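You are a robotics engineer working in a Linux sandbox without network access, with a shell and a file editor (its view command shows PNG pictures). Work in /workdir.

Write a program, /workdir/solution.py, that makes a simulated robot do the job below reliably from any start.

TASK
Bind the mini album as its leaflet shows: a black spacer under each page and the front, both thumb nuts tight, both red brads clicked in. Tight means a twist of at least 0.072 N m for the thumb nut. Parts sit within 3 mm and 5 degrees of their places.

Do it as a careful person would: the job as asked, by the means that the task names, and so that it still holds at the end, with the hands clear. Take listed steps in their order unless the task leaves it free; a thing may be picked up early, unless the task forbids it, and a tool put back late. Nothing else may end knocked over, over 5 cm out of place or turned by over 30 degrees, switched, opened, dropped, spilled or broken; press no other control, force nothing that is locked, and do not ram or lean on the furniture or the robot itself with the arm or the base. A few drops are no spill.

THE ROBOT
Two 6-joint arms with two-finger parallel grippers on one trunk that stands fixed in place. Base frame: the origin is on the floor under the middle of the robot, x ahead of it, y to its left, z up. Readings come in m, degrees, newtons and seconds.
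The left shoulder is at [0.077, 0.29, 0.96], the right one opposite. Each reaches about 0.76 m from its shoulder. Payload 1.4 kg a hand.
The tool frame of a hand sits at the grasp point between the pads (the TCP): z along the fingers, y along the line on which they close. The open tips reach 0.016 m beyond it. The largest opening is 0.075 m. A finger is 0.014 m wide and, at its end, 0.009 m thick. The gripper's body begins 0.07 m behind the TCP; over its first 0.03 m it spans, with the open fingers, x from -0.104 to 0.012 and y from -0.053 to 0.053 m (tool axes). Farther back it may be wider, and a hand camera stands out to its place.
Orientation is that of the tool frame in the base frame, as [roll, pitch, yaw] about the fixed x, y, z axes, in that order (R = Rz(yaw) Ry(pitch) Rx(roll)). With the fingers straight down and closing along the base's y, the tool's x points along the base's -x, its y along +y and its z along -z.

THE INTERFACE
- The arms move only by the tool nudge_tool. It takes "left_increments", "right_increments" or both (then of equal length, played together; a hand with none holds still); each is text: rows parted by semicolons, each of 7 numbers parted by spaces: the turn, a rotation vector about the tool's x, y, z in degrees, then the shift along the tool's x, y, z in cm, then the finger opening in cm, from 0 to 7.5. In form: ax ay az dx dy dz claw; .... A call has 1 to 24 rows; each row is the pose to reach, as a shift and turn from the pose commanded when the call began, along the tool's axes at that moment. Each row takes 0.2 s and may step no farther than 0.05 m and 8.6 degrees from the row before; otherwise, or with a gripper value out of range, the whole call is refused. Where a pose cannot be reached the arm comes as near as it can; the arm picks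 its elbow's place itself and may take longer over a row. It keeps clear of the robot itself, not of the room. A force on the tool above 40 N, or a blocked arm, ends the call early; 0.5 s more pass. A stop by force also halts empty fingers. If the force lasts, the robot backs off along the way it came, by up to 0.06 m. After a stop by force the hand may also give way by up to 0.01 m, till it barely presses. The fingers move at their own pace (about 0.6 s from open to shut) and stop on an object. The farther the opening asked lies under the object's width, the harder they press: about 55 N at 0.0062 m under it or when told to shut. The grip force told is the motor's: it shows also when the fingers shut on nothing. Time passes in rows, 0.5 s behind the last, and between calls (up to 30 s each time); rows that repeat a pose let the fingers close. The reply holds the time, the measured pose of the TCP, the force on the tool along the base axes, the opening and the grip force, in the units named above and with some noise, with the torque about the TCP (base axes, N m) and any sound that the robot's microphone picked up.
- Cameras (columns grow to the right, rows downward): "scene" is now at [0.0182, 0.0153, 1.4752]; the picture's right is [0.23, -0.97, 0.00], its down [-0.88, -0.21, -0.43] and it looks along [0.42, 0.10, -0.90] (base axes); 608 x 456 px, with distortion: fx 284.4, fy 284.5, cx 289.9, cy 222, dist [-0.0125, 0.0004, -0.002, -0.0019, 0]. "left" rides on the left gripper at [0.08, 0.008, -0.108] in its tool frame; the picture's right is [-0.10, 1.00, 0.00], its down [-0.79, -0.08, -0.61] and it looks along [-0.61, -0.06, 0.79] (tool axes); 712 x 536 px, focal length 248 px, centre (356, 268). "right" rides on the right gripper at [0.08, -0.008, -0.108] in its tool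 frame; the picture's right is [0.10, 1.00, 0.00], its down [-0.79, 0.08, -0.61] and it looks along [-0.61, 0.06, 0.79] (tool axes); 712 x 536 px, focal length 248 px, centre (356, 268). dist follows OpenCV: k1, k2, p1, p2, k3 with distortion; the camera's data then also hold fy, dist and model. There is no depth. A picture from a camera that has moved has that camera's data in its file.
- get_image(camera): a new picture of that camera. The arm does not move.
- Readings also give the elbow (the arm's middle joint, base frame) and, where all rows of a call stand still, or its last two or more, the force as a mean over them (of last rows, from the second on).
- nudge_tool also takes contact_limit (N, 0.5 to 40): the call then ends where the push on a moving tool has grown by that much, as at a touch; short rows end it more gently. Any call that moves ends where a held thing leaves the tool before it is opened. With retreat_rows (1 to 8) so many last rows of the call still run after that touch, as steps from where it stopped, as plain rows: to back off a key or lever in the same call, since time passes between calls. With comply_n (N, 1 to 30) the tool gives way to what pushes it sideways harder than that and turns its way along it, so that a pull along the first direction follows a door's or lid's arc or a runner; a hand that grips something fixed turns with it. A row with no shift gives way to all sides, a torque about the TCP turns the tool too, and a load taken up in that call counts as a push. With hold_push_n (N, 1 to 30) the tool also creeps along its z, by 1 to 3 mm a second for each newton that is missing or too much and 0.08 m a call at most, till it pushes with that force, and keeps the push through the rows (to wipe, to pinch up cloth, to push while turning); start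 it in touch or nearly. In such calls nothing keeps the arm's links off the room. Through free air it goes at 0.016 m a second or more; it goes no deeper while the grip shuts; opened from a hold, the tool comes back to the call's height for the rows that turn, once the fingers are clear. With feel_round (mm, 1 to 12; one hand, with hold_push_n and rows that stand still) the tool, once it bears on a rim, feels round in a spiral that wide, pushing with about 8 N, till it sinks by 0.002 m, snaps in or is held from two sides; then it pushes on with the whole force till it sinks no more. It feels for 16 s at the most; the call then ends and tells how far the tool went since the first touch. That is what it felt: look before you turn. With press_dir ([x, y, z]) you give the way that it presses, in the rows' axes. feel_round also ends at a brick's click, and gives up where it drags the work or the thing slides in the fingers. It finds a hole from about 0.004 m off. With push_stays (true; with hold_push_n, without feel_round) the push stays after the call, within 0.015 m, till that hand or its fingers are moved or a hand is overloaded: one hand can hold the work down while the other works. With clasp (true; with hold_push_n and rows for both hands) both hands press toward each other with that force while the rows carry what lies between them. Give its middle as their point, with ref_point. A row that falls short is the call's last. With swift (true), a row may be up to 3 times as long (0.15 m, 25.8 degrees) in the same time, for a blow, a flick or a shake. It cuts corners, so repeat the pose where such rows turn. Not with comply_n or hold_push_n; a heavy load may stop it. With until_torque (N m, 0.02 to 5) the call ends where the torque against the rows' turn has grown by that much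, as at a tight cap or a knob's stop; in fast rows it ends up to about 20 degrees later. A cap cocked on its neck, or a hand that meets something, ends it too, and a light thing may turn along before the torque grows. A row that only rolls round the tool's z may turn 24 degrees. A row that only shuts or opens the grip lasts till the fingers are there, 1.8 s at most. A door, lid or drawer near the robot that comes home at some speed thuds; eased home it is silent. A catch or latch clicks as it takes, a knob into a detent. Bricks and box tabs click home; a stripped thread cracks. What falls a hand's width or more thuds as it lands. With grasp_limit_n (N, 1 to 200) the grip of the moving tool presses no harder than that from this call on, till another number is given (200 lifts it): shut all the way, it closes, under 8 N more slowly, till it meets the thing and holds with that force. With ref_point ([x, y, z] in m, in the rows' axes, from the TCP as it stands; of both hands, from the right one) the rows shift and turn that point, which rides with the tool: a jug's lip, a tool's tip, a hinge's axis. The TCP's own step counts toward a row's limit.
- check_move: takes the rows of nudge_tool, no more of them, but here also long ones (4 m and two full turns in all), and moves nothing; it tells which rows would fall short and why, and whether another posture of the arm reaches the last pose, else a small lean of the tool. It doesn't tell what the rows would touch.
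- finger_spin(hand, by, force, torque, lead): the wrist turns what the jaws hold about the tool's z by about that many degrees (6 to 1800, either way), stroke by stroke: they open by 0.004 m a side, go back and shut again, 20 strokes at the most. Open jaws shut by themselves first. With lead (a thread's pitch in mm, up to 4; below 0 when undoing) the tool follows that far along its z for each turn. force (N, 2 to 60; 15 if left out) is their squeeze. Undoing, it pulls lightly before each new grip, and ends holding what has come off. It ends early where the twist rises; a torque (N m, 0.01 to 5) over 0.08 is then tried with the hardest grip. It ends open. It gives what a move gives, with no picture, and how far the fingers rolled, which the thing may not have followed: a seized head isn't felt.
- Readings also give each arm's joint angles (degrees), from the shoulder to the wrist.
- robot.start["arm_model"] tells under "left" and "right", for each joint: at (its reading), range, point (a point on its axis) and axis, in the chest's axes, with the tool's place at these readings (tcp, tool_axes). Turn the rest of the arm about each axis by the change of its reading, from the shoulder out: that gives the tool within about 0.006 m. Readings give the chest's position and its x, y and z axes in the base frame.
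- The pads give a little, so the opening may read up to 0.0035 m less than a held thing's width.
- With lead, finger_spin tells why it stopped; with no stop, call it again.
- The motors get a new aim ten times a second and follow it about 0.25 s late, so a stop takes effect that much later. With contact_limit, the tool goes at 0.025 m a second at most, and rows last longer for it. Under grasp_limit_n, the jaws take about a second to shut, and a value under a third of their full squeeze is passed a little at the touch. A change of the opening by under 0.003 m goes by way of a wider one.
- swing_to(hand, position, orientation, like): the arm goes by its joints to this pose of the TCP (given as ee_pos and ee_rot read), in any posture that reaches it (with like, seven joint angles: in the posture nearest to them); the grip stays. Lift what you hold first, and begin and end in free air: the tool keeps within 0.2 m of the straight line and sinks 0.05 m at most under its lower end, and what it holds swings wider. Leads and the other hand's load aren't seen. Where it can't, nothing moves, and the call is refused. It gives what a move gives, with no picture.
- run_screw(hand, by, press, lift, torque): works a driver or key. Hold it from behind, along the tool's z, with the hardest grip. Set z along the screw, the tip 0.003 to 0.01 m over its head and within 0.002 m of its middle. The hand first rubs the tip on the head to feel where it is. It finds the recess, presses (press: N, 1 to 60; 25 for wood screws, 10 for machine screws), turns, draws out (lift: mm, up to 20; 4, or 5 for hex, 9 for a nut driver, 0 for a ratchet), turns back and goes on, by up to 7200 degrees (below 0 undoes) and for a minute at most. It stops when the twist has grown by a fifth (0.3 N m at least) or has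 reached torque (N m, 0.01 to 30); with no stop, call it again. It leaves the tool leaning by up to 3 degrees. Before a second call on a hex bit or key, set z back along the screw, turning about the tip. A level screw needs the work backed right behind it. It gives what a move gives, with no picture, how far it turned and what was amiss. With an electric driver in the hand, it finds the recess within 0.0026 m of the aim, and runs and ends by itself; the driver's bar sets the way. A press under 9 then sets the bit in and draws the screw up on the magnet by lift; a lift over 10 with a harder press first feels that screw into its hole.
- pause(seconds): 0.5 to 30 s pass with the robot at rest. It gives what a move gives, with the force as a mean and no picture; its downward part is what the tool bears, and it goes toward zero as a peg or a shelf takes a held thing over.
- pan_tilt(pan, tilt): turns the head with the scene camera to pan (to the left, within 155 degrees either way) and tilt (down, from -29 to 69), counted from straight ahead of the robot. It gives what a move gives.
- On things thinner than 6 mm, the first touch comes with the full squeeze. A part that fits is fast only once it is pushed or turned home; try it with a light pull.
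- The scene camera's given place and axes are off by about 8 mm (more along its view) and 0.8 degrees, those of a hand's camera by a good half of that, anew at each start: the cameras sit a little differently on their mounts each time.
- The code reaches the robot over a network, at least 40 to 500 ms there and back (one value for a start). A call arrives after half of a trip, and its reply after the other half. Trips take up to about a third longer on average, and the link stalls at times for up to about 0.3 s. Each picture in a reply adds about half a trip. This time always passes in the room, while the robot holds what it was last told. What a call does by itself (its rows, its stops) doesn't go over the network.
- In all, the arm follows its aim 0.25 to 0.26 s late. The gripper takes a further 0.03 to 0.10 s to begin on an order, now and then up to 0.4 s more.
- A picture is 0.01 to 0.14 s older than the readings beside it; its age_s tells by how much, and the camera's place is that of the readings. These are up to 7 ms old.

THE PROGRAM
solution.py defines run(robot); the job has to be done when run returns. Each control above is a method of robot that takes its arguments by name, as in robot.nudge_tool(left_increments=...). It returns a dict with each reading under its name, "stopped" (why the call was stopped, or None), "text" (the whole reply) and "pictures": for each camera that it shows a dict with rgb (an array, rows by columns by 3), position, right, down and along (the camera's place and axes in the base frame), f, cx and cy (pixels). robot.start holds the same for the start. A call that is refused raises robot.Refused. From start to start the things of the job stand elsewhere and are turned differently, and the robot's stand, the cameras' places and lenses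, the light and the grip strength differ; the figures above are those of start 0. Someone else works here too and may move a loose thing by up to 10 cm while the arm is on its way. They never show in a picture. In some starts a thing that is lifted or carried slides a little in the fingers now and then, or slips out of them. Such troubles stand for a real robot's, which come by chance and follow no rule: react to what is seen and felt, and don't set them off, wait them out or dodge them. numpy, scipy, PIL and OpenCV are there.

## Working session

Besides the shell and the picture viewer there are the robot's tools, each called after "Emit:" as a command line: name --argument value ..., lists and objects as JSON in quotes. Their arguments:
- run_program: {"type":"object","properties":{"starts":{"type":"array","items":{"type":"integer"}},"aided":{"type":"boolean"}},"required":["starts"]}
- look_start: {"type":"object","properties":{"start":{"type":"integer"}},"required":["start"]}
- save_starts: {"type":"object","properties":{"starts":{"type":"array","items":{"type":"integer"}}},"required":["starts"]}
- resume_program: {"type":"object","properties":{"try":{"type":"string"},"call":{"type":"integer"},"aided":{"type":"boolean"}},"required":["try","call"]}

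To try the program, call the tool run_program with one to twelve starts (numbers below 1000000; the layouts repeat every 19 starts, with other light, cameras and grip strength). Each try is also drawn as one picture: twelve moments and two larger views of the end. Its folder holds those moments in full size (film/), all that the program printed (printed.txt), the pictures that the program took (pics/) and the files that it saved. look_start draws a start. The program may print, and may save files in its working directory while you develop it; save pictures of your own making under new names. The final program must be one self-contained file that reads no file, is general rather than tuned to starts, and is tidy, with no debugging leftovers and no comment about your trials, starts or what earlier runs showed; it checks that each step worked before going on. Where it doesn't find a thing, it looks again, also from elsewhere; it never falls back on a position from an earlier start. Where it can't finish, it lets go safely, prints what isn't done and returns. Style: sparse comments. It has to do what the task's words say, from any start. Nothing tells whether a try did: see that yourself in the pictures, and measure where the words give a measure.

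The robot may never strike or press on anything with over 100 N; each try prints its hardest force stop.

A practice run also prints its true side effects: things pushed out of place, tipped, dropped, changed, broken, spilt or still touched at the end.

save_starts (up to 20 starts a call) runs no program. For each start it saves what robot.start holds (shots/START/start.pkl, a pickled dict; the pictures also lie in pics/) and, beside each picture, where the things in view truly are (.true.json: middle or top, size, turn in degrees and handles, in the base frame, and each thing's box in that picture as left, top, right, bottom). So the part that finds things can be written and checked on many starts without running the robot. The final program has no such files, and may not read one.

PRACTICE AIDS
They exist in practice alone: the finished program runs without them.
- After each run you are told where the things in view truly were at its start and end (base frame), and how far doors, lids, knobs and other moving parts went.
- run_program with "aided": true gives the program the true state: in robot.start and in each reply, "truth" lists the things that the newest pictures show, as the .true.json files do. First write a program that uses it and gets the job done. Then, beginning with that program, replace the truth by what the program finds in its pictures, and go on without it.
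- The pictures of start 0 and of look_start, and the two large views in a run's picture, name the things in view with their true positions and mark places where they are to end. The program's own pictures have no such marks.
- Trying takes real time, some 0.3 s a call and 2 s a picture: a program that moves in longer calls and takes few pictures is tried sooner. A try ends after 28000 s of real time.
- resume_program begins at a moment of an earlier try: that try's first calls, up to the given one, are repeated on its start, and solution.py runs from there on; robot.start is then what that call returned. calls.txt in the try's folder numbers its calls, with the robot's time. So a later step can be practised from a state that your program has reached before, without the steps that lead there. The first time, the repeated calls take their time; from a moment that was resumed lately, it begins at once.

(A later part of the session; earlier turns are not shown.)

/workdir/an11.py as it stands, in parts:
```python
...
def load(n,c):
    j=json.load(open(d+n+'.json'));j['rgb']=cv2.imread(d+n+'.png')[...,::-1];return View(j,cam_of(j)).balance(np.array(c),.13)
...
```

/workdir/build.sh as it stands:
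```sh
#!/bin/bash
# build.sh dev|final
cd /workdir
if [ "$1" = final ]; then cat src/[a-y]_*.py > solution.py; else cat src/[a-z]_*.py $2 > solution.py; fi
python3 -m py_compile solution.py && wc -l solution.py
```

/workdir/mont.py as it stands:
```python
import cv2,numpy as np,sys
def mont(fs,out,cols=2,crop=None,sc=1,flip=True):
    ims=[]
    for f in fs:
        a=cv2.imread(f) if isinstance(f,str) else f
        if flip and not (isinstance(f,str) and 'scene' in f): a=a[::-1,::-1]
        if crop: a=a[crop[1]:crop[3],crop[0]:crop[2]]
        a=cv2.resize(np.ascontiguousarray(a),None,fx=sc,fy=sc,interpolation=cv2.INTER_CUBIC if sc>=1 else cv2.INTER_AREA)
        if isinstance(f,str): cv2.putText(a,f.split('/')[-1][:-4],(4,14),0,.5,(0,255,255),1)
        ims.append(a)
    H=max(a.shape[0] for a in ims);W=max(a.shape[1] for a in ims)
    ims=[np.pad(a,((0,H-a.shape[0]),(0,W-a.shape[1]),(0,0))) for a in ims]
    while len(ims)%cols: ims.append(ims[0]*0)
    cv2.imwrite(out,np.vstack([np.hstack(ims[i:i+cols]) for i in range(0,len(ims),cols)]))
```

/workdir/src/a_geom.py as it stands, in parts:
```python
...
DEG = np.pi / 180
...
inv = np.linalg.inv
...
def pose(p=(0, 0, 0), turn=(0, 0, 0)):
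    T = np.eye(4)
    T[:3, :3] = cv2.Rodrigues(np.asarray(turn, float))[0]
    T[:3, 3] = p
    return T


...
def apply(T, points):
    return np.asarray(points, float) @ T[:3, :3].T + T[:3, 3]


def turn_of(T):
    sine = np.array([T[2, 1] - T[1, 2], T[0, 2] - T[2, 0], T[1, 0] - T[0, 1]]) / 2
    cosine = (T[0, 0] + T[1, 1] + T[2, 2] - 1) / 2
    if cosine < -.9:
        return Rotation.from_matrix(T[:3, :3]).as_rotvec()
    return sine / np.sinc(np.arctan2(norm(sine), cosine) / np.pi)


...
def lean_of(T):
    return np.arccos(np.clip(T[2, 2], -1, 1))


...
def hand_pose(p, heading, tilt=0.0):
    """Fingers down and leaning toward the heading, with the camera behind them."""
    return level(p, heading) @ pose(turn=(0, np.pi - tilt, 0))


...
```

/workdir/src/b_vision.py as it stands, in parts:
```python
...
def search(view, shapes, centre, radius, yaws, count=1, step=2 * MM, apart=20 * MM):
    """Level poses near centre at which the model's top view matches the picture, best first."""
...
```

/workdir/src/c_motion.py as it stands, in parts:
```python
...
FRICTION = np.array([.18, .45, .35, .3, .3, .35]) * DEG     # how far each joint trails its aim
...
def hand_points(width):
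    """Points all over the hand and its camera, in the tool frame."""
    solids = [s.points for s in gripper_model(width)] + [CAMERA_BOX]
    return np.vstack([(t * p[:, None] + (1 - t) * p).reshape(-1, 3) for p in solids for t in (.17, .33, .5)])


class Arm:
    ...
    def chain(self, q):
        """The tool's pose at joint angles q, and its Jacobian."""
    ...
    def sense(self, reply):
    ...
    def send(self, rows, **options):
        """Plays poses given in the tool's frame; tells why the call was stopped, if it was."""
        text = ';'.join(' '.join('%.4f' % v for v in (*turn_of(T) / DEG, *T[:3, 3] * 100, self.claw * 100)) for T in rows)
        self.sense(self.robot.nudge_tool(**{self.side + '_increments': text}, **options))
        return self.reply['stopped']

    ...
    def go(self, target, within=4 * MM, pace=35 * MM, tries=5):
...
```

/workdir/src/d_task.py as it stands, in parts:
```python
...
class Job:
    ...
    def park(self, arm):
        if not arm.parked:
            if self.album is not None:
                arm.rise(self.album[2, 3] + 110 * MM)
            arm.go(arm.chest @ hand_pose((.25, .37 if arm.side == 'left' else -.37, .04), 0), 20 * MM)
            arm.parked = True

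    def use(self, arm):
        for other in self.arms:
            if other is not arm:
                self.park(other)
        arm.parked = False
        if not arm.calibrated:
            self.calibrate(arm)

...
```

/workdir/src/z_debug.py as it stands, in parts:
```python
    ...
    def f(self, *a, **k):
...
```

```bash
cd /workdir; sed -n 103,120p runs/006_start0/trace.txt | cut -c1-130; python3 - <<'E'
from lib import *
for s in (0,3):
  L=pickle.load(open(f'runs/006_start{s}/log.pkl','rb'))
  for l in L:
    if l[0]=='step' and abs(l[3]-l[2]).max()<1.5*DEG and s==3: print(l[1][0],'want',(l[3]-l[2])/DEG,'got',(l[4]-l[2])/DEG,'slack',l[5].round(1))
E
python3 -c "
from mont import mont
mont(['runs/006_start0/o022.jpg','runs/006_start3/o014.jpg'],'v/a.png',2,sc=.85,flip=False)"
```

```text
  125      o022 blue 0.99 338 [-0.    0.    0.02  0.02  0.01 -0.  ] (2 fits)
  125    sight -> True [247.6 115.8 777.8] yaw -143.8 lean 0.6
  126    TEXT left hand out of reach, approached as far as the arm can: row 1 (row 1: the arm would meet the robot's body; short b
  127    TEXT left hand out of reach, approached as far as the arm can: row 1 (row 1: the arm would meet the robot's body; short b
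  127    go -> [250. 118. 803.] x2 off [ 0.57 -0.28 30.57] [ 0.48 -0.38  0.42] F [0.5, 0.3, 1.0] w 75.0
  127      o023 blue 1.0 338 [-0.03 -0.01  0.04  0.02 -0.03  0.  ] 
  127    sight -> True [247.6 115.8 777.9] yaw -143.8 lean 0.7
  128    TEXT left hand out of reach, approached as far as the arm can: row 1 (row 1: the arm would meet the robot's body; short b
  129    TEXT left hand out of reach, approached as far as the arm can: row 1 (row 1: the arm would meet the robot's body; short b
  130    TEXT left hand out of reach, approached as far as the arm can: row 1 (row 1: the arm would meet the robot's body; short b
  130    go -> [250. 118. 789.] x3 off [ 0.55 -0.21 44.44] [ 0.51 -0.39  0.41] F [0.7, 0.0, 1.1] w 75.0
  133    grip -> w 0.1 f 8.9
  135    grip -> w 75.2 f 0.0
  135   take -> False
  135   plan -> blue cost 16 left grip [-5.  0. 12.] tilt 20
  136    go -> [252. 119. 834.] x1 off [ 1.77 -1.82  1.87] [-0.22 -0.2   0.  ] F [2.2, -3.0, -1.7] w 75.2
  136      o024 blue 0.95 335 [-0.04  0.01  0.11  0.08  0.08 -0.02] (2 fits)
  136    sight -> True [247.3 116.  777.6] yaw -143.8 lean 0.5
r want [-0.25 -0.88  1.43 -0.95 -0.21 -0.21] got [-0.38 -1.05  2.07 -1.26 -0.41 -0.15] slack [-1.  1.  1. -1. -1.  1.]
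r want [ 0.12  0.17 -0.64  0.31  0.2  -0.06] got [ 0.11  0.19 -1.34  0.88  0.36 -0.45] slack [-1.  -1.   1.  -1.  -1.  -0.8]
r want [ 0.01  0.19 -0.55  0.62  0.35 -0.15] got [ 0.   -0.01 -0.96  1.1   0.54 -0.25] slack [ 1. -1.  1.  1.  1.  1.]
r want [ 0.05  0.74  0.12 -0.54  0.19  0.41] got [ 0.03  0.68  0.46 -0.96  0.29  0.33] slack [-1.  1. -1.  1. -1. -1.]
r want [ 0.02  0.05 -0.32  0.38 -0.09  0.08] got [ 0.04  0.28 -0.49  0.5  -0.02  0.51] slack [ 0.7  1.   1.  -1.   1.   1. ]
r want [-0.02 -0.23  0.18 -0.13 -0.07 -0.43] got [ 0.    0.02 -0.29  0.04 -0.48 -0.48] slack [ 0.5  1.  -1.   1.  -0.8  1. ]
r want [ 0.06  0.35 -0.44  0.47  0.59  0.03] got [ 0.    0.    0.33  0.32  0.61 -0.3 ] slack [ 0.9 -1.  -1.  -1.  -1.  -1. ]
r want [ 0.05  0.32 -0.72  0.1  -0.03  0.34] got [ 0.03  0.48 -1.51  0.51  0.08  0.61] slack [ 1.  1.  1.  1.  1. -1.]
r want [ 0.01 -0.19  0.85 -0.47 -0.11 -0.27] got [ 0.   -0.2   1.14 -0.96 -0.05 -0.56] slack [ 1.   1.  -1.   1.   0.7  1. ]
r want [-0.02 -0.13 -0.17  0.24 -0.2   0.23] got [ 0.06  0.11 -0.87  1.   -0.24  0.58] slack [ 1.  -1.   1.  -1.  -0.9 -1. ]
r want [-0.08 -0.26  0.73 -0.78  0.04 -0.34] got [-0.03 -0.33  1.51 -1.54 -0.01 -0.24] slack [ 0.2 -1.  -1.   1.  -1.   1. ]
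r want [-0.05  0.05 -0.74  0.73  0.05 -0.09] got [ 0.    0.08 -0.63  0.74  0.07 -0.47] slack [-1.  -1.   1.  -1.  -0.8 -1. ]
r want [ 0.02  0.63  0.81 -1.44  0.08  0.36] got [-0.01  0.33  1.14 -1.66  0.    0.75] slack [-1.   0.6 -1.   1.  -0.9 -1. ]
r want [ 0.    0.19  0.11 -0.3  -0.    0.  ] got [ 0.    0.32 -0.02 -0.23  0.01 -0.07] slack [ 1.   1.   1.  -1.  -0.3 -1. ]
l want [ 0.04 -0.06 -0.18  0.16 -0.05 -0.09] got [ 0.07 -0.06 -0.92  0.36  0.08  0.17] slack [ 1.  1.  1. -1.  1.  1.]
l want [-0.03 -0.    0.74 -0.2  -0.13 -0.27] got [ 0.16 -0.44  1.1  -0.41 -0.18 -0.28] slack [ 0.8 -0.6 -1.   1.   0.6  0.2]
l want [-0.36  0.47 -0.26 -0.35  0.1   0.01] got [-0.75  0.67 -0.37 -0.58  0.16  0.26] slack [ 1.  1. -1.  1.  1.  1.]
l want [ 0.04  0.2   0.21 -0.72 -0.01  0.16] got [ 0.09  0.16 -0.08 -0.17  0.06  0.37] slack [-1.   0.8  1.  -1.  -1.  -1. ]
l want [-0.06  0.04  0.28 -0.55 -0.07 -0.21] got [-0.01  0.42  0.56 -1.28  0.04 -0.49] slack [ 1.  1.  1. -1. -1.  1.]
l want [-0.05 -0.37 -0.28  0.73 -0.11  0.27] got [ 0.   -0.63 -0.61  1.04 -0.1   0.57] slack [-1.  1.  1. -1. -1. -1.]
l want [ 0.07  0.31  0.31 -0.36  0.1  -0.17] got [ 0.    0.19  0.14 -0.13  0.12 -0.43] slack [-1. -1. -1.  1. -1.  1.]
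l want [ 0.06  0.12  0.16 -0.24 -0.03  0.26] got [ 0.09  0.22  0.25 -0.34  0.29  0.63] slack [ 1.   0.9  1.  -1.   0.5 -1. ]
l want [-0.03 -0.09 -0.09  0.11 -0.31 -0.37] got [ 0.08 -0.14  0.17 -0.18 -0.69 -0.61] slack [ 0.9  1.   1.  -1.   1.   1. ]
l want [-0.17 -0.03 -0.01  0.05  0.36  0.21] got [-0.04 -0.3  -0.07  0.3   0.46  0.37] slack [ 0.4 -0.5 -1.   1.  -1.  -1. ]
l want [-0.13  0.28  0.05 -0.24 -0.1  -0.17] got [-0.37  0.37  0.3  -0.59 -0.27 -0.46] slack [-1.  -1.  -0.8  1.   1.   1. ]
l want [ 0.24 -0.09 -0.25  0.35  0.17  0.29] got [ 0.26 -0.05 -0.55  0.63  0.41  0.73] slack [-1.  1.  1. -1. -1. -1.]
l want [-0.    0.03  0.02 -0.05 -0.    0.  ] got [ 0.    0.03 -0.06  0.12 -0.01 -0.03] slack [ 1.   1.   1.  -1.   0.7 -1. ]
```

View /workdir/v/a.png

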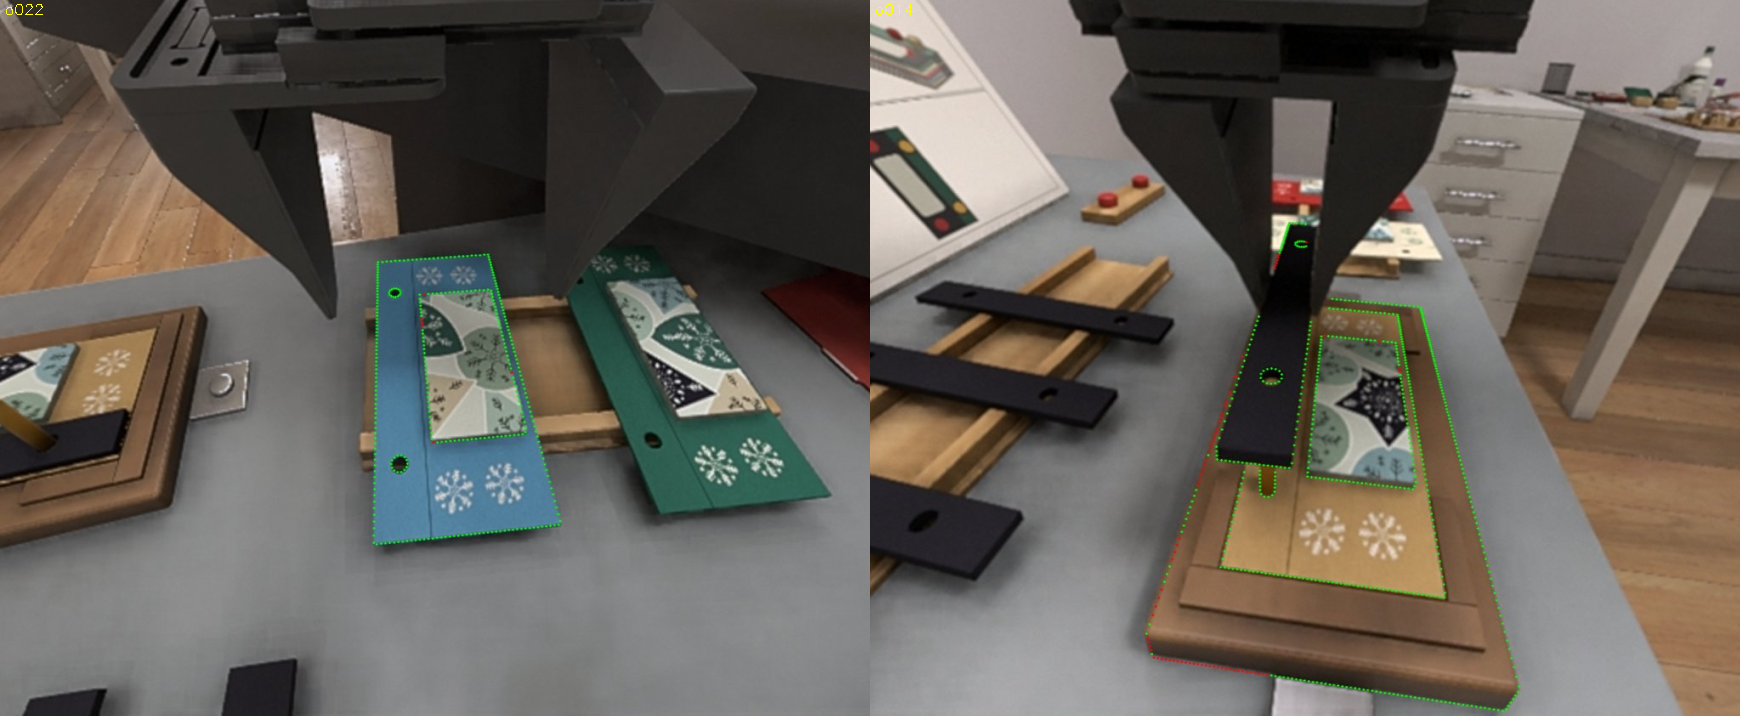

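```bash
cd /workdir; grep -v "o0\|go ->\|grip ->" runs/006_start0/trace.txt | sed -n '14,15p;52,100p' | cut -c1-210 | grep -v "TEXT\|learn"; grep TEXT runs/006_start0/trace.txt | cut -c60-260 | sort | uniq -c | head -5; python3 - <<'E'
from lib import *
L=pickle.load(open(f'runs/006_start0/log.pkl','rb'))
last=None
for l in L:
    if l[0]=='sense' and l[1]=='left' and l[7]>124:
        T=l[3];x,_,z=apply(T,hand_points(.075)).T
        o=(np.round(T[:3,3]*1000).tolist(),round(lean_of(T@pose(turn=(np.pi,0,0)))/DEG),round(np.maximum(x-.171,z-.855).min()*1000))
        if o!=last: print(l[7],o)
        last=o
E
```

```text
    5   plan -> spacer cost 17 right grip [-5.  0. 12.] tilt 20
  135   plan -> blue cost 16 left grip [-5.  0. 12.] tilt 20
  136    sight -> True [247.3 116.  777.6] yaw -143.8 lean 0.5
  139    sight -> True [246.8 116.6 777.8] yaw -143.8 lean 0.4
  147   take -> False
  147   plan -> blue cost 16 left grip [-5.  0. 12.] tilt 20
  149    sight -> True [246.8 116.1 777.7] yaw -143.9 lean 0.4
  152    sight -> True [246.9 116.6 777.9] yaw -143.7 lean 0.4
  160   take -> False
  160   plan -> blue cost 16 left grip [-5.  0. 12.] tilt 20
  162    sight -> True [246.8 116.3 777.7] yaw -143.9 lean 0.3
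  165    sight -> True [246.5 116.3 778.1] yaw -143.9 lean 0.4
  173   take -> False
  173   plan -> blue cost 16 left grip [-5.  0. 12.] tilt 20
  175    sight -> True [246.8 116.2 778. ] yaw -143.8 lean 0.4
  178    sight -> True [246.5 116.4 777.7] yaw -143.8 lean 0.4
  186   take -> False
  186   plan -> blue cost 16 left grip [-5.  0. 12.] tilt 20
  189    sight -> True [247.3 115.7 777.8] yaw -143.8 lean 0.3
  192    sight -> True [246.5 116.5 778. ] yaw -143.9 lean 0.4
  199   take -> False
  199   plan -> blue cost 16 left grip [-5.  0. 12.] tilt 20
  201    sight -> True [246.3 116.4 777.5] yaw -143.8 lean 0.4
  204    sight -> True [246.8 116.6 777.7] yaw -143.8 lean 0.3
      2 the arm can: row 1 (row 1: the arm would meet the robot's body; short by 0.007 m and 0.0 degrees)
     12 the arm can: row 1 (row 1: the arm would meet the robot's body; short by 0.008 m and 0.0 degrees)
      6 the arm can: row 1 (row 1: the arm would meet the robot's body; short by 0.009 m and 0.0 degrees)
      1 the arm can: row 1 (row 1: the arm would meet the robot's body; short by 0.01 m and 0.0 degrees)
      3 the arm can: row 1 (row 1: the arm would meet the robot's body; short by 0.011 m and 0.0 degrees)
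124.7 ([257.0, 100.0, 820.0], 9, 16)
133.3 ([257.0, 101.0, 818.0], 9, 14)
136.4 ([262.0, 102.0, 822.0], 19, 25)
138.4 ([258.0, 104.0, 792.0], 19, 20)
139.4 ([258.0, 104.0, 792.0], 18, 20)
145.9 ([258.0, 105.0, 789.0], 18, 20)
147.4 ([258.0, 105.0, 790.0], 18, 20)
149.2 ([259.0, 103.0, 822.0], 19, 25)
151.2 ([259.0, 103.0, 791.0], 19, 21)
158.8 ([258.0, 104.0, 790.0], 18, 20)
161.9 ([260.0, 103.0, 821.0], 19, 24)
164.1 ([258.0, 104.0, 791.0], 19, 20)
165.1 ([258.0, 104.0, 791.0], 19, 21)
171.3 ([258.0, 105.0, 790.0], 18, 20)
172.8 ([257.0, 105.0, 790.0], 18, 20)
174.6 ([259.0, 102.0, 822.0], 19, 25)
176.8 ([260.0, 104.0, 791.0], 19, 22)
179.0 ([260.0, 104.0, 791.0], 18, 22)
184.3 ([258.0, 105.0, 789.0], 18, 21)
185.7 ([259.0, 105.0, 790.0], 18, 21)
187.5 ([261.0, 102.0, 823.0], 18, 25)
188.7 ([256.0, 104.0, 818.0], 18, 21)
190.6 ([260.0, 104.0, 791.0], 18, 22)
191.5 ([258.0, 105.0, 789.0], 18, 21)
197.9 ([259.0, 105.0, 789.0], 18, 21)
201.0 ([259.0, 101.0, 822.0], 19, 25)
203.2 ([257.0, 103.0, 791.0], 19, 20)
204.4 ([257.0, 104.0, 791.0], 19, 20)
210.7 ([257.0, 104.0, 790.0], 19, 20)
212.5 ([256.0, 104.0, 790.0], 19, 19)
214.3 ([262.0, 100.0, 824.0], 18, 26)
215.4 ([257.0, 106.0, 817.0], 19, 20)
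216.6 ([258.0, 104.0, 820.0], 18, 23)
218.5 ([259.0, 104.0, 791.0], 19, 22)
219.6 ([259.0, 104.0, 790.0], 19, 21)
```

```bash
cd /workdir; cat runs/005_start0/solution.py; cat runs/005_start0/printed.txt | cut -c1-200 | head -40
```

```text
import numpy as np, time, re
from scipy.spatial.transform import Rotation as Rot
def down(yaw,tilt=0):
    return (Rot.from_euler('z',yaw,degrees=True)*Rot.from_euler('y',-tilt,degrees=True)).as_matrix()@np.diag([-1.,1,-1])
def run(robot):
    S=dict(robot.start);O=open('o.txt','w')
    def pose(h): return np.array(S[h+'_ee_pos']),Rot.from_euler('xyz',S[h+'_ee_rot'],degrees=True).as_matrix()
    def row(h,p,R,k=1):
        p0,R0=pose(h)
        return ' '.join('%.3f'%x for x in np.r_[Rot.from_matrix(R0.T@R).as_rotvec()*180/np.pi*k,R0.T@(np.array(p)-p0)*100*k,7.5])
    def go(h,p,R):
        r=robot.nudge_tool(**{h+'_increments':';'.join(row(h,p,R,k/22) for k in range(1,23))});S.update(r)
    def scan(h,y,t,z,yy=.18):
        xs=np.arange(.31,.14,-.01)
        r=robot.check_move(**{h+'_increments':';'.join(row(h,(x,yy if h=='left' else yy-.03,z),down(y,t)) for x in xs)})['text']
        m=re.search(r"row (\d+): the arm would meet the robot's body; short by ([\d.]+)",r)
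        return '%.3f'%(xs[int(m[1])-1]+float(m[2])) if m else 'ok' if 'every' in r else '?'+r[30:140]
    go('right',(.3,-.3,1.0),down(0))
    go('left',(.32,.22,.85),down(-100))
    for y in (-126,-140):
        for z in (.77,.80): print('left',y,z,[(t,scan('left',y,t,z)) for t in (0,15,25,35,45)],file=O)
    go('left',(.32,.22,.85),down(45))
    for y in (27,45,54):
        for z in (.77,.80): print('left',y,z,[(t,scan('left',y,t,z)) for t in (-30,-20,-10,0,15,30)],file=O)
    go('left',(.32,.22,.85),down(0))
    for y in (-90,-45,0,90):
        for z in (.77,): print('left',y,z,[(t,scan('left',y,t,z)) for t in (-20,0,20)],file=O)
    go('left',(.3,.35,1.0),down(0))
    go('right',(.35,.1,.85),down(45,15))
    for y in (45,):
        for z in (.77,): print('right',y,z,[(t,scan('right',y,t,z)) for t in (15,25,35,42)],file=O)
    O.close()
```

```bash
cd /workdir; cat runs/005_start0/o.txt | cut -c1-170; cat > x2.py <<'E'

import re
def _work(self):
    rng = np.random.default_rng(1); R, L = self.arms; out = []; dyn = []
    def scan(arm, x, y, hd, t):
        zs = np.arange(.87, .745, -.01)
        rows = [inv(arm.read) @ hand_pose((x, y, z), hd * DEG, t * DEG) for z in np.r_[.93, zs]]
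        txt = self.robot.check_move(**{arm.side + '_increments': ';'.join(' '.join('%.4f' % v for v in (*turn_of(T) / DEG, *T[:3, 3] * 100, 7.5)) for T in rows)})['text']
        m = re.search(r"row (\d+): the arm would meet the robot's body; short by ([\d.]+)", txt)
        out.append((arm.side, x, y, hd, t, np.r_[.93, zs][int(m[1]) - 1] + float(m[2]) if m else 0 if 'every' in txt else -1, txt[:200]))
    self.park(R)
    if self.robot.start['head pan, tilt'][0] > 13:
        L.go(hand_pose((.3, .16, .93), -130 * DEG, .2))
        for x in (.24, .26, .28, .30):
            for y in (.08, .18):
                for hd in (-126, -150):
                    for t in (0, 10, 20, 30): scan(L, x, y, hd, t)
        L.go(hand_pose((.3, .16, .93), 30 * DEG, 0))
        for x in (.2, .22, .24):
            for y in (.14, .22):
                for hd in (27, 50):
                    for t in (-15, -5, 5): scan(L, x, y, hd, t)
        self.park(L); R.go(hand_pose((.3, .1, .93), 40 * DEG, 0))
        for x in (.22, .24, .26, .28):
            for y in (.08, .14):
                for hd in (27, 50):
                    for t in (-5, 5, 15): scan(R, x, y, hd, t)
        pickle.dump(out, open('scan.pkl', 'wb')); return
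    self.park(L)
    arm = R; base = hand_pose((.39, -.01, .86), -45 * DEG, 15 * DEG)
    arm.go(base); arm.go(base, tries=1)
    nominal = lambda q: arm.chain(q)[0]
    q0 = arm.q.copy(); cmd = q0.copy()
    def play(qs, tag):
        nonlocal cmd
        arm.send([inv(nominal(cmd)) @ nominal(q) for q in qs]); cmd = qs[-1]; dyn.append((tag, cmd - q0, arm.q - q0, arm.reply['t'], arm.reply['right_wrist_force']))
    for n in (1, 4):
        for k in range(45):
            goal = .6 * cmd + .4 * q0 + rng.normal(size=6) * DEG * rng.choice([.15, .4, .8])
            play([cmd + (goal - cmd) * (i + 1) / n for i in range(n)], 'ramp%d' % n)
            if k % 9 == 0:
                play([cmd], 'still'); arm.sense(self.robot.pause(seconds=3)); dyn.append(('pause', cmd - q0, arm.q - q0, arm.reply['t'], arm.reply['right_wrist_force']))
    sg = np.array([1, 1, -1, 1, 1, 1])
    for name, amps in (('dA', [1.6, -1.5, 1.3, -1.15, 1, -.85, .7, -.5, .3, 0]), ('dB', [3, -3, 2.5, -2.2, 1.9, -1.6, 1.3, -1, .6, 0]), ('dC', [1.5, 1.5, -1.3, -1.3, 1.1, 1.1, -.9, -.9, .6, .6, 0])):
        for k in range(14):
            goal = q0 + rng.normal(size=6) * DEG * .5
            play([goal + a * FRICTION * sg for a in amps], name)
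    for k in range(14):
        goal = q0 + rng.normal(size=6) * DEG * .3
        play([goal + a * FRICTION * sg for a in (3, 3, 2.4, 1.8, 1.3, .8, .4, .15, 0)], 'oneway')
    pickle.dump(dyn, open('dyn.pkl', 'wb'))
Job.work = _work
E
./build.sh dev x2.py
```

```text
left -126 0.77 [(0, '0.272'), (15, '0.262'), (25, '0.255'), (35, '0.242'), (45, '?w 1, 2, 3, 4, 5, 6, 7, 8, 9, 10, 11, 12, 13, 14, 15, 16, 17 (row 1: joint 6 at its end (
left -126 0.8 [(0, '0.272'), (15, '0.254'), (25, '0.240'), (35, '0.230'), (45, '?w 1, 2, 3, 4, 5, 6, 7, 8, 9, 10, 11, 12, 13, 14, 15, 16, 17 (row 1: joint 6 at its end (1
left -140 0.77 [(0, '0.279'), (15, '0.266'), (25, '?w 1, 2, 3, 4, 5, 7, 8, 9, 10, 11, 12, 13, 14, 15, 16, 17 (row 1: joint 6 at its end (1 is at the shoulder); sh'), (35,
left -140 0.8 [(0, '0.279'), (15, '0.256'), (25, '?w 1, 2, 3, 4, 5, 9, 10, 11, 12, 13, 14, 15, 16, 17 (row 1: joint 6 at its end (1 is at the shoulder); short by'), (35, 
left 27 0.77 [(-30, '0.182'), (-20, '0.188'), (-10, '0.192'), (0, '0.199'), (15, '0.279'), (30, '0.304')]
left 27 0.8 [(-30, '0.192'), (-20, '0.193'), (-10, '0.194'), (0, '0.199'), (15, '0.213'), (30, '0.304')]
left 45 0.77 [(-30, '0.198'), (-20, '0.204'), (-10, '0.207'), (0, '0.214'), (15, '0.262'), (30, '0.282')]
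left 45 0.8 [(-30, '0.204'), (-20, '0.204'), (-10, '0.207'), (0, '0.214'), (15, '0.224'), (30, '0.282')]
left 54 0.77 [(-30, '0.207'), (-20, '0.210'), (-10, '0.214'), (0, '0.219'), (15, '0.250'), (30, '0.266')]
left 54 0.8 [(-30, '0.208'), (-20, '0.210'), (-10, '0.214'), (0, '0.219'), (15, '0.227'), (30, '0.266')]
left -90 0.77 [(-20, '0.228'), (0, '0.228'), (20, '0.228')]
left -45 0.77 [(-20, '0.205'), (0, '0.215'), (20, '0.261')]
left 0 0.77 [(-20, '0.164'), (0, '0.176'), (20, '0.302')]
left 90 0.77 [(-20, '0.228'), (0, '0.228'), (20, '?w 2, 3, 4, 5, 6, 7, 8, 9, 10, 11, 12, 13, 14, 15, 16, 17 (row 2: joint 6 at its end (1 is at the shoulder); sh')]
right 45 0.77 [(15, '0.254'), (25, '0.267'), (35, '0.273'), (42, '0.276')]
1093 solution.py
```

Emit:
run_program --starts '[0,3,9]'

```text
start 0: the program ran to its end; ended at 21 s after 104 calls; force stops 0; side effects: none; picture: runs/007_start0/film.png
truly, at the start (base frame, m): spacer strip middle [0.412, 0.16, 0.76], turned 38.0 degrees; album page middle [0.259, 0.115, 0.761], turned -143.0 degrees; spacer strip middle [0.441, 0.123, 0.76], turned 38.0 degrees; album page middle [0.59, -0.182, 0.761], turned 58.0 degrees; spacer strip middle [0.47, 0.086, 0.76], turned 38.0 degrees; album page middle [0.514, -0.134, 0.761], turned 58.0 degrees; spacer strip middle [0.498, 0.049, 0.76], turned 38.0 degrees; album page middle [0.206, 0.188, 0.761], turned -143.0 degrees; spacer strip middle [0.527, 0.012, 0.76], turned 38.0 degrees; album front middle [0.328, 0.275, 0.759], turned -45.0 degrees; thumb nut middle [0.578, -0.046, 0.752], turned -148.0 degrees; berry brad middle [0.624, -0.009, 0.757], turned -148.0 degrees; thumb nut middle [0.683, -0.138, 0.752], turned -134.0 degrees; berry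 brad middle [0.65, -0.052, 0.757], turned -148.0 degrees; page rest middle [0.233, 0.152, 0.751], turned -53.0 degrees; album back middle [0.377, -0.026, 0.778], turned -45.0 degrees
truly, at the end (base frame, m): spacer strip middle [0.412, 0.16, 0.76], turned 38.0 degrees; album page middle [0.259, 0.115, 0.761], turned -143.0 degrees; spacer strip middle [0.441, 0.123, 0.76], turned 38.0 degrees; album page middle [0.59, -0.182, 0.761], turned 58.0 degrees; spacer strip middle [0.47, 0.086, 0.76], turned 38.0 degrees; album page middle [0.514, -0.134, 0.761], turned 58.0 degrees; spacer strip middle [0.498, 0.049, 0.76], turned 38.0 degrees; album page middle [0.206, 0.188, 0.761], turned -143.0 degrees; spacer strip middle [0.527, 0.012, 0.76], turned 38.0 degrees; album front middle [0.328, 0.275, 0.759], turned -45.0 degrees; thumb nut middle [0.578, -0.046, 0.752], turned -148.0 degrees; berry brad middle [0.624, -0.009, 0.757], turned -148.0 degrees; thumb nut middle [0.683, -0.138, 0.752], turned -134.0 degrees; red gift box right lid wing middle [0.205, 0.432, 0.746], turned to 0.0 degrees (shut 90.0, open 0.0); cover rest middle [0.328, 0.275, 0.751], turned 45.0 degrees; red gift box right inner wall middle [0.145, 0.279, 0.746], turned to 0.0 degrees (shut 90.0, open 0.0)
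truly, parts that move: red gift box right lid wing turns from 90 (shut) to 0 (open) degrees: 0 at the start, 0 to 0 on the way, 0 at the end; red gift box right inner wall turns from 90 (shut) to 0 (open) degrees: 0 at the start, 0 to 0 on the way, 0 at the end
Traceback (most recent call last):
  File "solution.py", line 1039, in run
    try: _run0(robot)
         ~~~~~^^^^^^^
  File "solution.py", line 916, in run
    Job(robot).work()
    ~~~~~~~~~~~~~~~^^
  File "solution.py", line 1064, in _work
    self.park(L); R.go(hand_pose((.3, .1, .93), 40 * DEG, 0))
                  ~~~~^^^^^^^^^^^^^^^^^^^^^^^^^^^^^^^^^^^^^^^
  File "solution.py", line 989, in f
    try: r = f0(self, *a, **k)
             ~~^^^^^^^^^^^^^^^
  File "solution.py", line 532, in go
    raise Trouble('a pose is out of reach')
<run_path>.Trouble: a pose is out of reach

start 3: the program ran to its end; ended at 330 s after 170 calls; force stops 0; side effects: none; picture: runs/007_start3/film.png
truly, at the start (base frame, m): spacer strip middle [0.411, 0.158, 0.76], turned 40.0 degrees; album page middle [0.268, 0.111, 0.761], turned -138.0 degrees; spacer strip middle [0.441, 0.122, 0.76], turned 40.0 degrees; album page middle [0.556, -0.195, 0.761], turned 50.0 degrees; spacer strip middle [0.471, 0.086, 0.76], turned 40.0 degrees; album page middle [0.487, -0.137, 0.761], turned 50.0 degrees; spacer strip middle [0.501, 0.05, 0.76], turned 40.0 degrees; album page middle [0.208, 0.178, 0.761], turned -138.0 degrees; spacer strip middle [0.532, 0.014, 0.76], turned 40.0 degrees; album front middle [0.3, 0.264, 0.759], turned -51.0 degrees; thumb nut middle [0.592, -0.1, 0.752], turned -112.0 degrees; berry brad middle [0.637, -0.021, 0.757], turned -139.0 degrees; thumb nut middle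 [0.652, -0.123, 0.752], turned -115.0 degrees; berry brad middle [0.67, -0.059, 0.757], turned -139.0 degrees; page rest middle [0.238, 0.144, 0.751], turned -48.0 degrees; cover rest middle [0.3, 0.264, 0.751], turned 39.0 degrees
truly, at the end (base frame, m): spacer strip middle [0.411, 0.158, 0.76], turned 40.0 degrees; album page middle [0.268, 0.111, 0.761], turned -138.0 degrees; spacer strip middle [0.441, 0.122, 0.76], turned 40.0 degrees; album page middle [0.556, -0.195, 0.761], turned 50.0 degrees; spacer strip middle [0.471, 0.086, 0.76], turned 40.0 degrees; album page middle [0.487, -0.137, 0.761], turned 50.0 degrees; spacer strip middle [0.501, 0.05, 0.76], turned 40.0 degrees; album page middle [0.208, 0.178, 0.761], turned -138.0 degrees; spacer strip middle [0.532, 0.014, 0.76], turned 40.0 degrees; album front middle [0.3, 0.264, 0.759], turned -51.0 degrees; thumb nut middle [0.592, -0.1, 0.752], turned -112.0 degrees; berry brad middle [0.637, -0.021, 0.757], turned -139.0 degrees; thumb nut middle [0.652, -0.123, 0.752], turned -115.0 degrees; album back middle [0.377, -0.026, 0.778], turned -45.0 degrees; spacer rest middle [0.471, 0.086, 0.751], turned -50.0 degrees; page rest middle [0.522, -0.166, 0.751], turned -40.0 degrees
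truly, parts that move: red gift box right lid wing turns from 90 (shut) to 0 (open) degrees: 0 at the start, 0 to 0 on the way, 0 at the end; red gift box right back ear turns from 90 (shut) to 0 (open) degrees: 0 at the start, 0 to 0 on the way, 0 at the end

start 9: the program ran to its end; ended at 300 s after 171 calls; force stops 0; side effects: none; picture: runs/007_start9/film.png
truly, at the start (base frame, m): spacer strip middle [0.411, 0.162, 0.76], turned 44.0 degrees; album page middle [0.268, 0.123, 0.761], turned -140.0 degrees; spacer strip middle [0.444, 0.128, 0.76], turned 44.0 degrees; album page middle [0.563, -0.186, 0.761], turned 49.0 degrees; spacer strip middle [0.476, 0.094, 0.76], turned 44.0 degrees; album page middle [0.495, -0.128, 0.761], turned 49.0 degrees; spacer strip middle [0.509, 0.06, 0.76], turned 44.0 degrees; album page middle [0.21, 0.192, 0.761], turned -140.0 degrees; spacer strip middle [0.541, 0.026, 0.76], turned 44.0 degrees; album front middle [0.319, 0.286, 0.759], turned -37.0 degrees; thumb nut middle [0.597, -0.076, 0.752], turned -132.0 degrees; berry brad middle [0.637, -0.037, 0.757], turned -126.0 degrees; thumb nut middle [0.62, 0.024, 0.752], turned -111.0 degrees; berry brad middle [0.677, -0.066, 0.757], turned -126.0 degrees; page rest middle [0.239, 0.157, 0.751], turned -50.0 degrees; album back middle [0.377, -0.026, 0.778], turned -45.0 degrees
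truly, at the end (base frame, m): spacer strip middle [0.411, 0.162, 0.76], turned 44.0 degrees; album page middle [0.268, 0.123, 0.761], turned -140.0 degrees; spacer strip middle [0.444, 0.128, 0.76], turned 44.0 degrees; album page middle [0.563, -0.186, 0.761], turned 49.0 degrees; spacer strip middle [0.476, 0.094, 0.76], turned 44.0 degrees; album page middle [0.495, -0.128, 0.761], turned 49.0 degrees; spacer strip middle [0.509, 0.06, 0.76], turned 44.0 degrees; album page middle [0.21, 0.192, 0.761], turned -140.0 degrees; spacer strip middle [0.541, 0.026, 0.76], turned 44.0 degrees; album front middle [0.319, 0.286, 0.759], turned -37.0 degrees; thumb nut middle [0.597, -0.076, 0.752], turned -132.0 degrees; thumb nut middle [0.62, 0.024, 0.752], turned -111.0 degrees; album back middle [0.377, -0.026, 0.778], turned -45.0 degrees; spacer rest middle [0.476, 0.094, 0.751], turned -46.0 degrees; page rest middle [0.529, -0.157, 0.751], turned -41.0 degrees; page rest middle [0.239, 0.157, 0.751], turned -50.0 degrees
truly, parts that move: red gift box right lid wing turns from 90 (shut) to 0 (open) degrees: 0 at the start, 0 to 0 on the way, 0 at the end
```

```bash
cd /workdir; cat > an16.py <<'E'
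from lib import *
import matplotlib;matplotlib.use('Agg');import matplotlib.pyplot as plt
fig,ax=plt.subplots(4,6,figsize=(18,10))
for r,s in enumerate((3,9)):
    D=pickle.load(open(f'runs/007_start{s}/dyn.pkl','rb'))
    tag=np.array([d[0] for d in D]);c=np.array([d[1] for d in D])/DEG;m=np.array([d[2] for d in D])/DEG;lag=c-m
    for t in ('dA','dB','dC','oneway'): print(s,t,'mean',lag[tag==t].mean(0),'sd',lag[tag==t].std(0))
    dm=np.diff(m,axis=0);dc=np.diff(c,axis=0)
    for t in ('still','pause'): print(t,'moved',np.sqrt((dm[tag[1:]==t]**2).mean(0)))
    for j in range(6):
        for t,col in (('ramp1','r'),('ramp4','b')):
            k=tag[1:]==t
            ax[2*r,j].plot((c[1:]-m[:-1])[k,j],dm[k,j],col+'.');ax[2*r+1,j].plot(dm[k,j],lag[1:][k,j],col+'.')
        ax[2*r,j].grid();ax[2*r+1,j].grid();ax[2*r,j].set_title('s%d J%d moved vs cmd-prev meas'%(s,j+1));ax[2*r+1,j].set_title('lag vs moved')
plt.tight_layout();plt.savefig('v/a.png',dpi=90)
E
python3 an16.py
```

```text
Traceback (most recent call last):
  File "/workdir/an16.py", line 2, in <module>
    import matplotlib;matplotlib.use('Agg');import matplotlib.pyplot as plt
    ^^^^^^^^^^^^^^^^^
ModuleNotFoundError: No module named 'matplotlib'
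```

View /workdir/v/a.png

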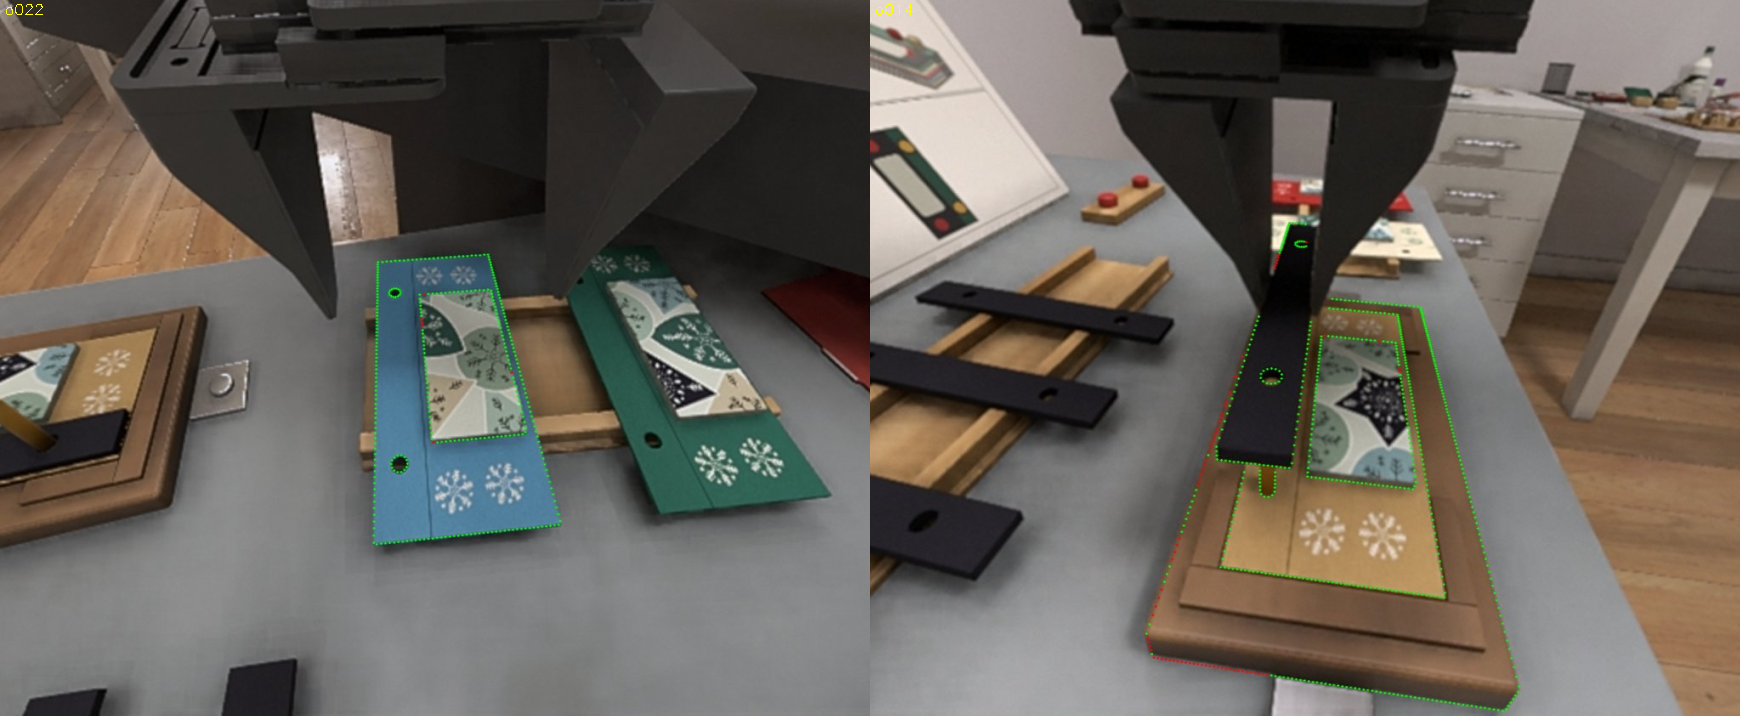

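```bash
cd /workdir; cat > an16.py <<'E'
from lib import *
def plot(sets,R,title,W=270):
    im=np.full((W,W,3),255,'u1');f=lambda x,y:(int(W/2+x/R[0]*W/2),int(W/2-y/R[1]*W/2))
    for g in np.arange(-4,4.1,.5): cv2.line(im,f(g,-9),f(g,9),(0,0,0) if g==0 else (220,)*3);cv2.line(im,f(-9,g),f(9,g),(0,0,0) if g==0 else (220,)*3)
    for X,Y,c in sets:
        for x,y in zip(X,Y): cv2.circle(im,f(x,y),2,c,-1)
    cv2.putText(im,title,(3,12),0,.4,(0,0,0));cv2.rectangle(im,(0,0),(W,W),(0,0,0));return im
ims=[]
for r,s in enumerate((3,9)):
    D=pickle.load(open(f'runs/007_start{s}/dyn.pkl','rb'))
    tag=np.array([d[0] for d in D]);c=np.array([d[1] for d in D])/DEG;m=np.array([d[2] for d in D])/DEG;lag=c-m
    for t in ('dA','dB','dC','oneway'): print(s,t,'mean',lag[tag==t].mean(0),'sd',lag[tag==t].std(0))
    dm=np.diff(m,axis=0);dc=np.diff(c,axis=0)
    for t in ('still','pause'): print(t,'moved',np.sqrt((dm[tag[1:]==t]**2).mean(0)))
    for j in range(6):
        ims.append(plot([((c[1:]-m[:-1])[tag[1:]==t,j],dm[tag[1:]==t,j],col) for t,col in (('ramp1',(0,0,255)),('ramp4',(255,0,0)))],(2,1.5),'s%d J%d moved vs cmd-prev'%(s,j+1)))
mont(ims,'v/a.png',6,flip=False)
E
python3 an16.py
```

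```text
3 dA mean [ 0.16  0.03 -0.53  0.44 -0.15  0.51] sd [0.06 0.13 0.29 0.24 0.09 0.12]
3 dB mean [ 0.2   0.05 -0.49  0.37 -0.1   0.47] sd [0.09 0.13 0.23 0.18 0.07 0.13]
3 dC mean [ 0.16 -0.04 -0.38  0.39 -0.17  0.48] sd [0.14 0.13 0.23 0.18 0.09 0.15]
3 oneway mean [ 0.02 -0.44 -0.16  0.23 -0.4   0.17] sd [0.07 0.16 0.23 0.21 0.09 0.12]
still moved [0.01 0.04 0.05 0.05 0.   0.03]
pause moved [0.01 0.05 0.07 0.07 0.   0.02]
9 dA mean [ 0.17 -0.18 -0.1   0.03 -0.02  0.2 ] sd [0.07 0.11 0.2  0.22 0.09 0.12]
9 dB mean [ 0.17 -0.29  0.01  0.05 -0.    0.25] sd [0.06 0.12 0.19 0.16 0.07 0.08]
9 dC mean [ 0.2  -0.3   0.04 -0.06 -0.04  0.24] sd [0.07 0.08 0.24 0.25 0.07 0.12]
9 oneway mean [ 0.02 -0.77  0.26 -0.22 -0.32 -0.13] sd [0.07 0.19 0.26 0.24 0.1  0.15]
still moved [0.04 0.04 0.06 0.08 0.04 0.03]
pause moved [0.01 0.02 0.04 0.02 0.   0.01]
```

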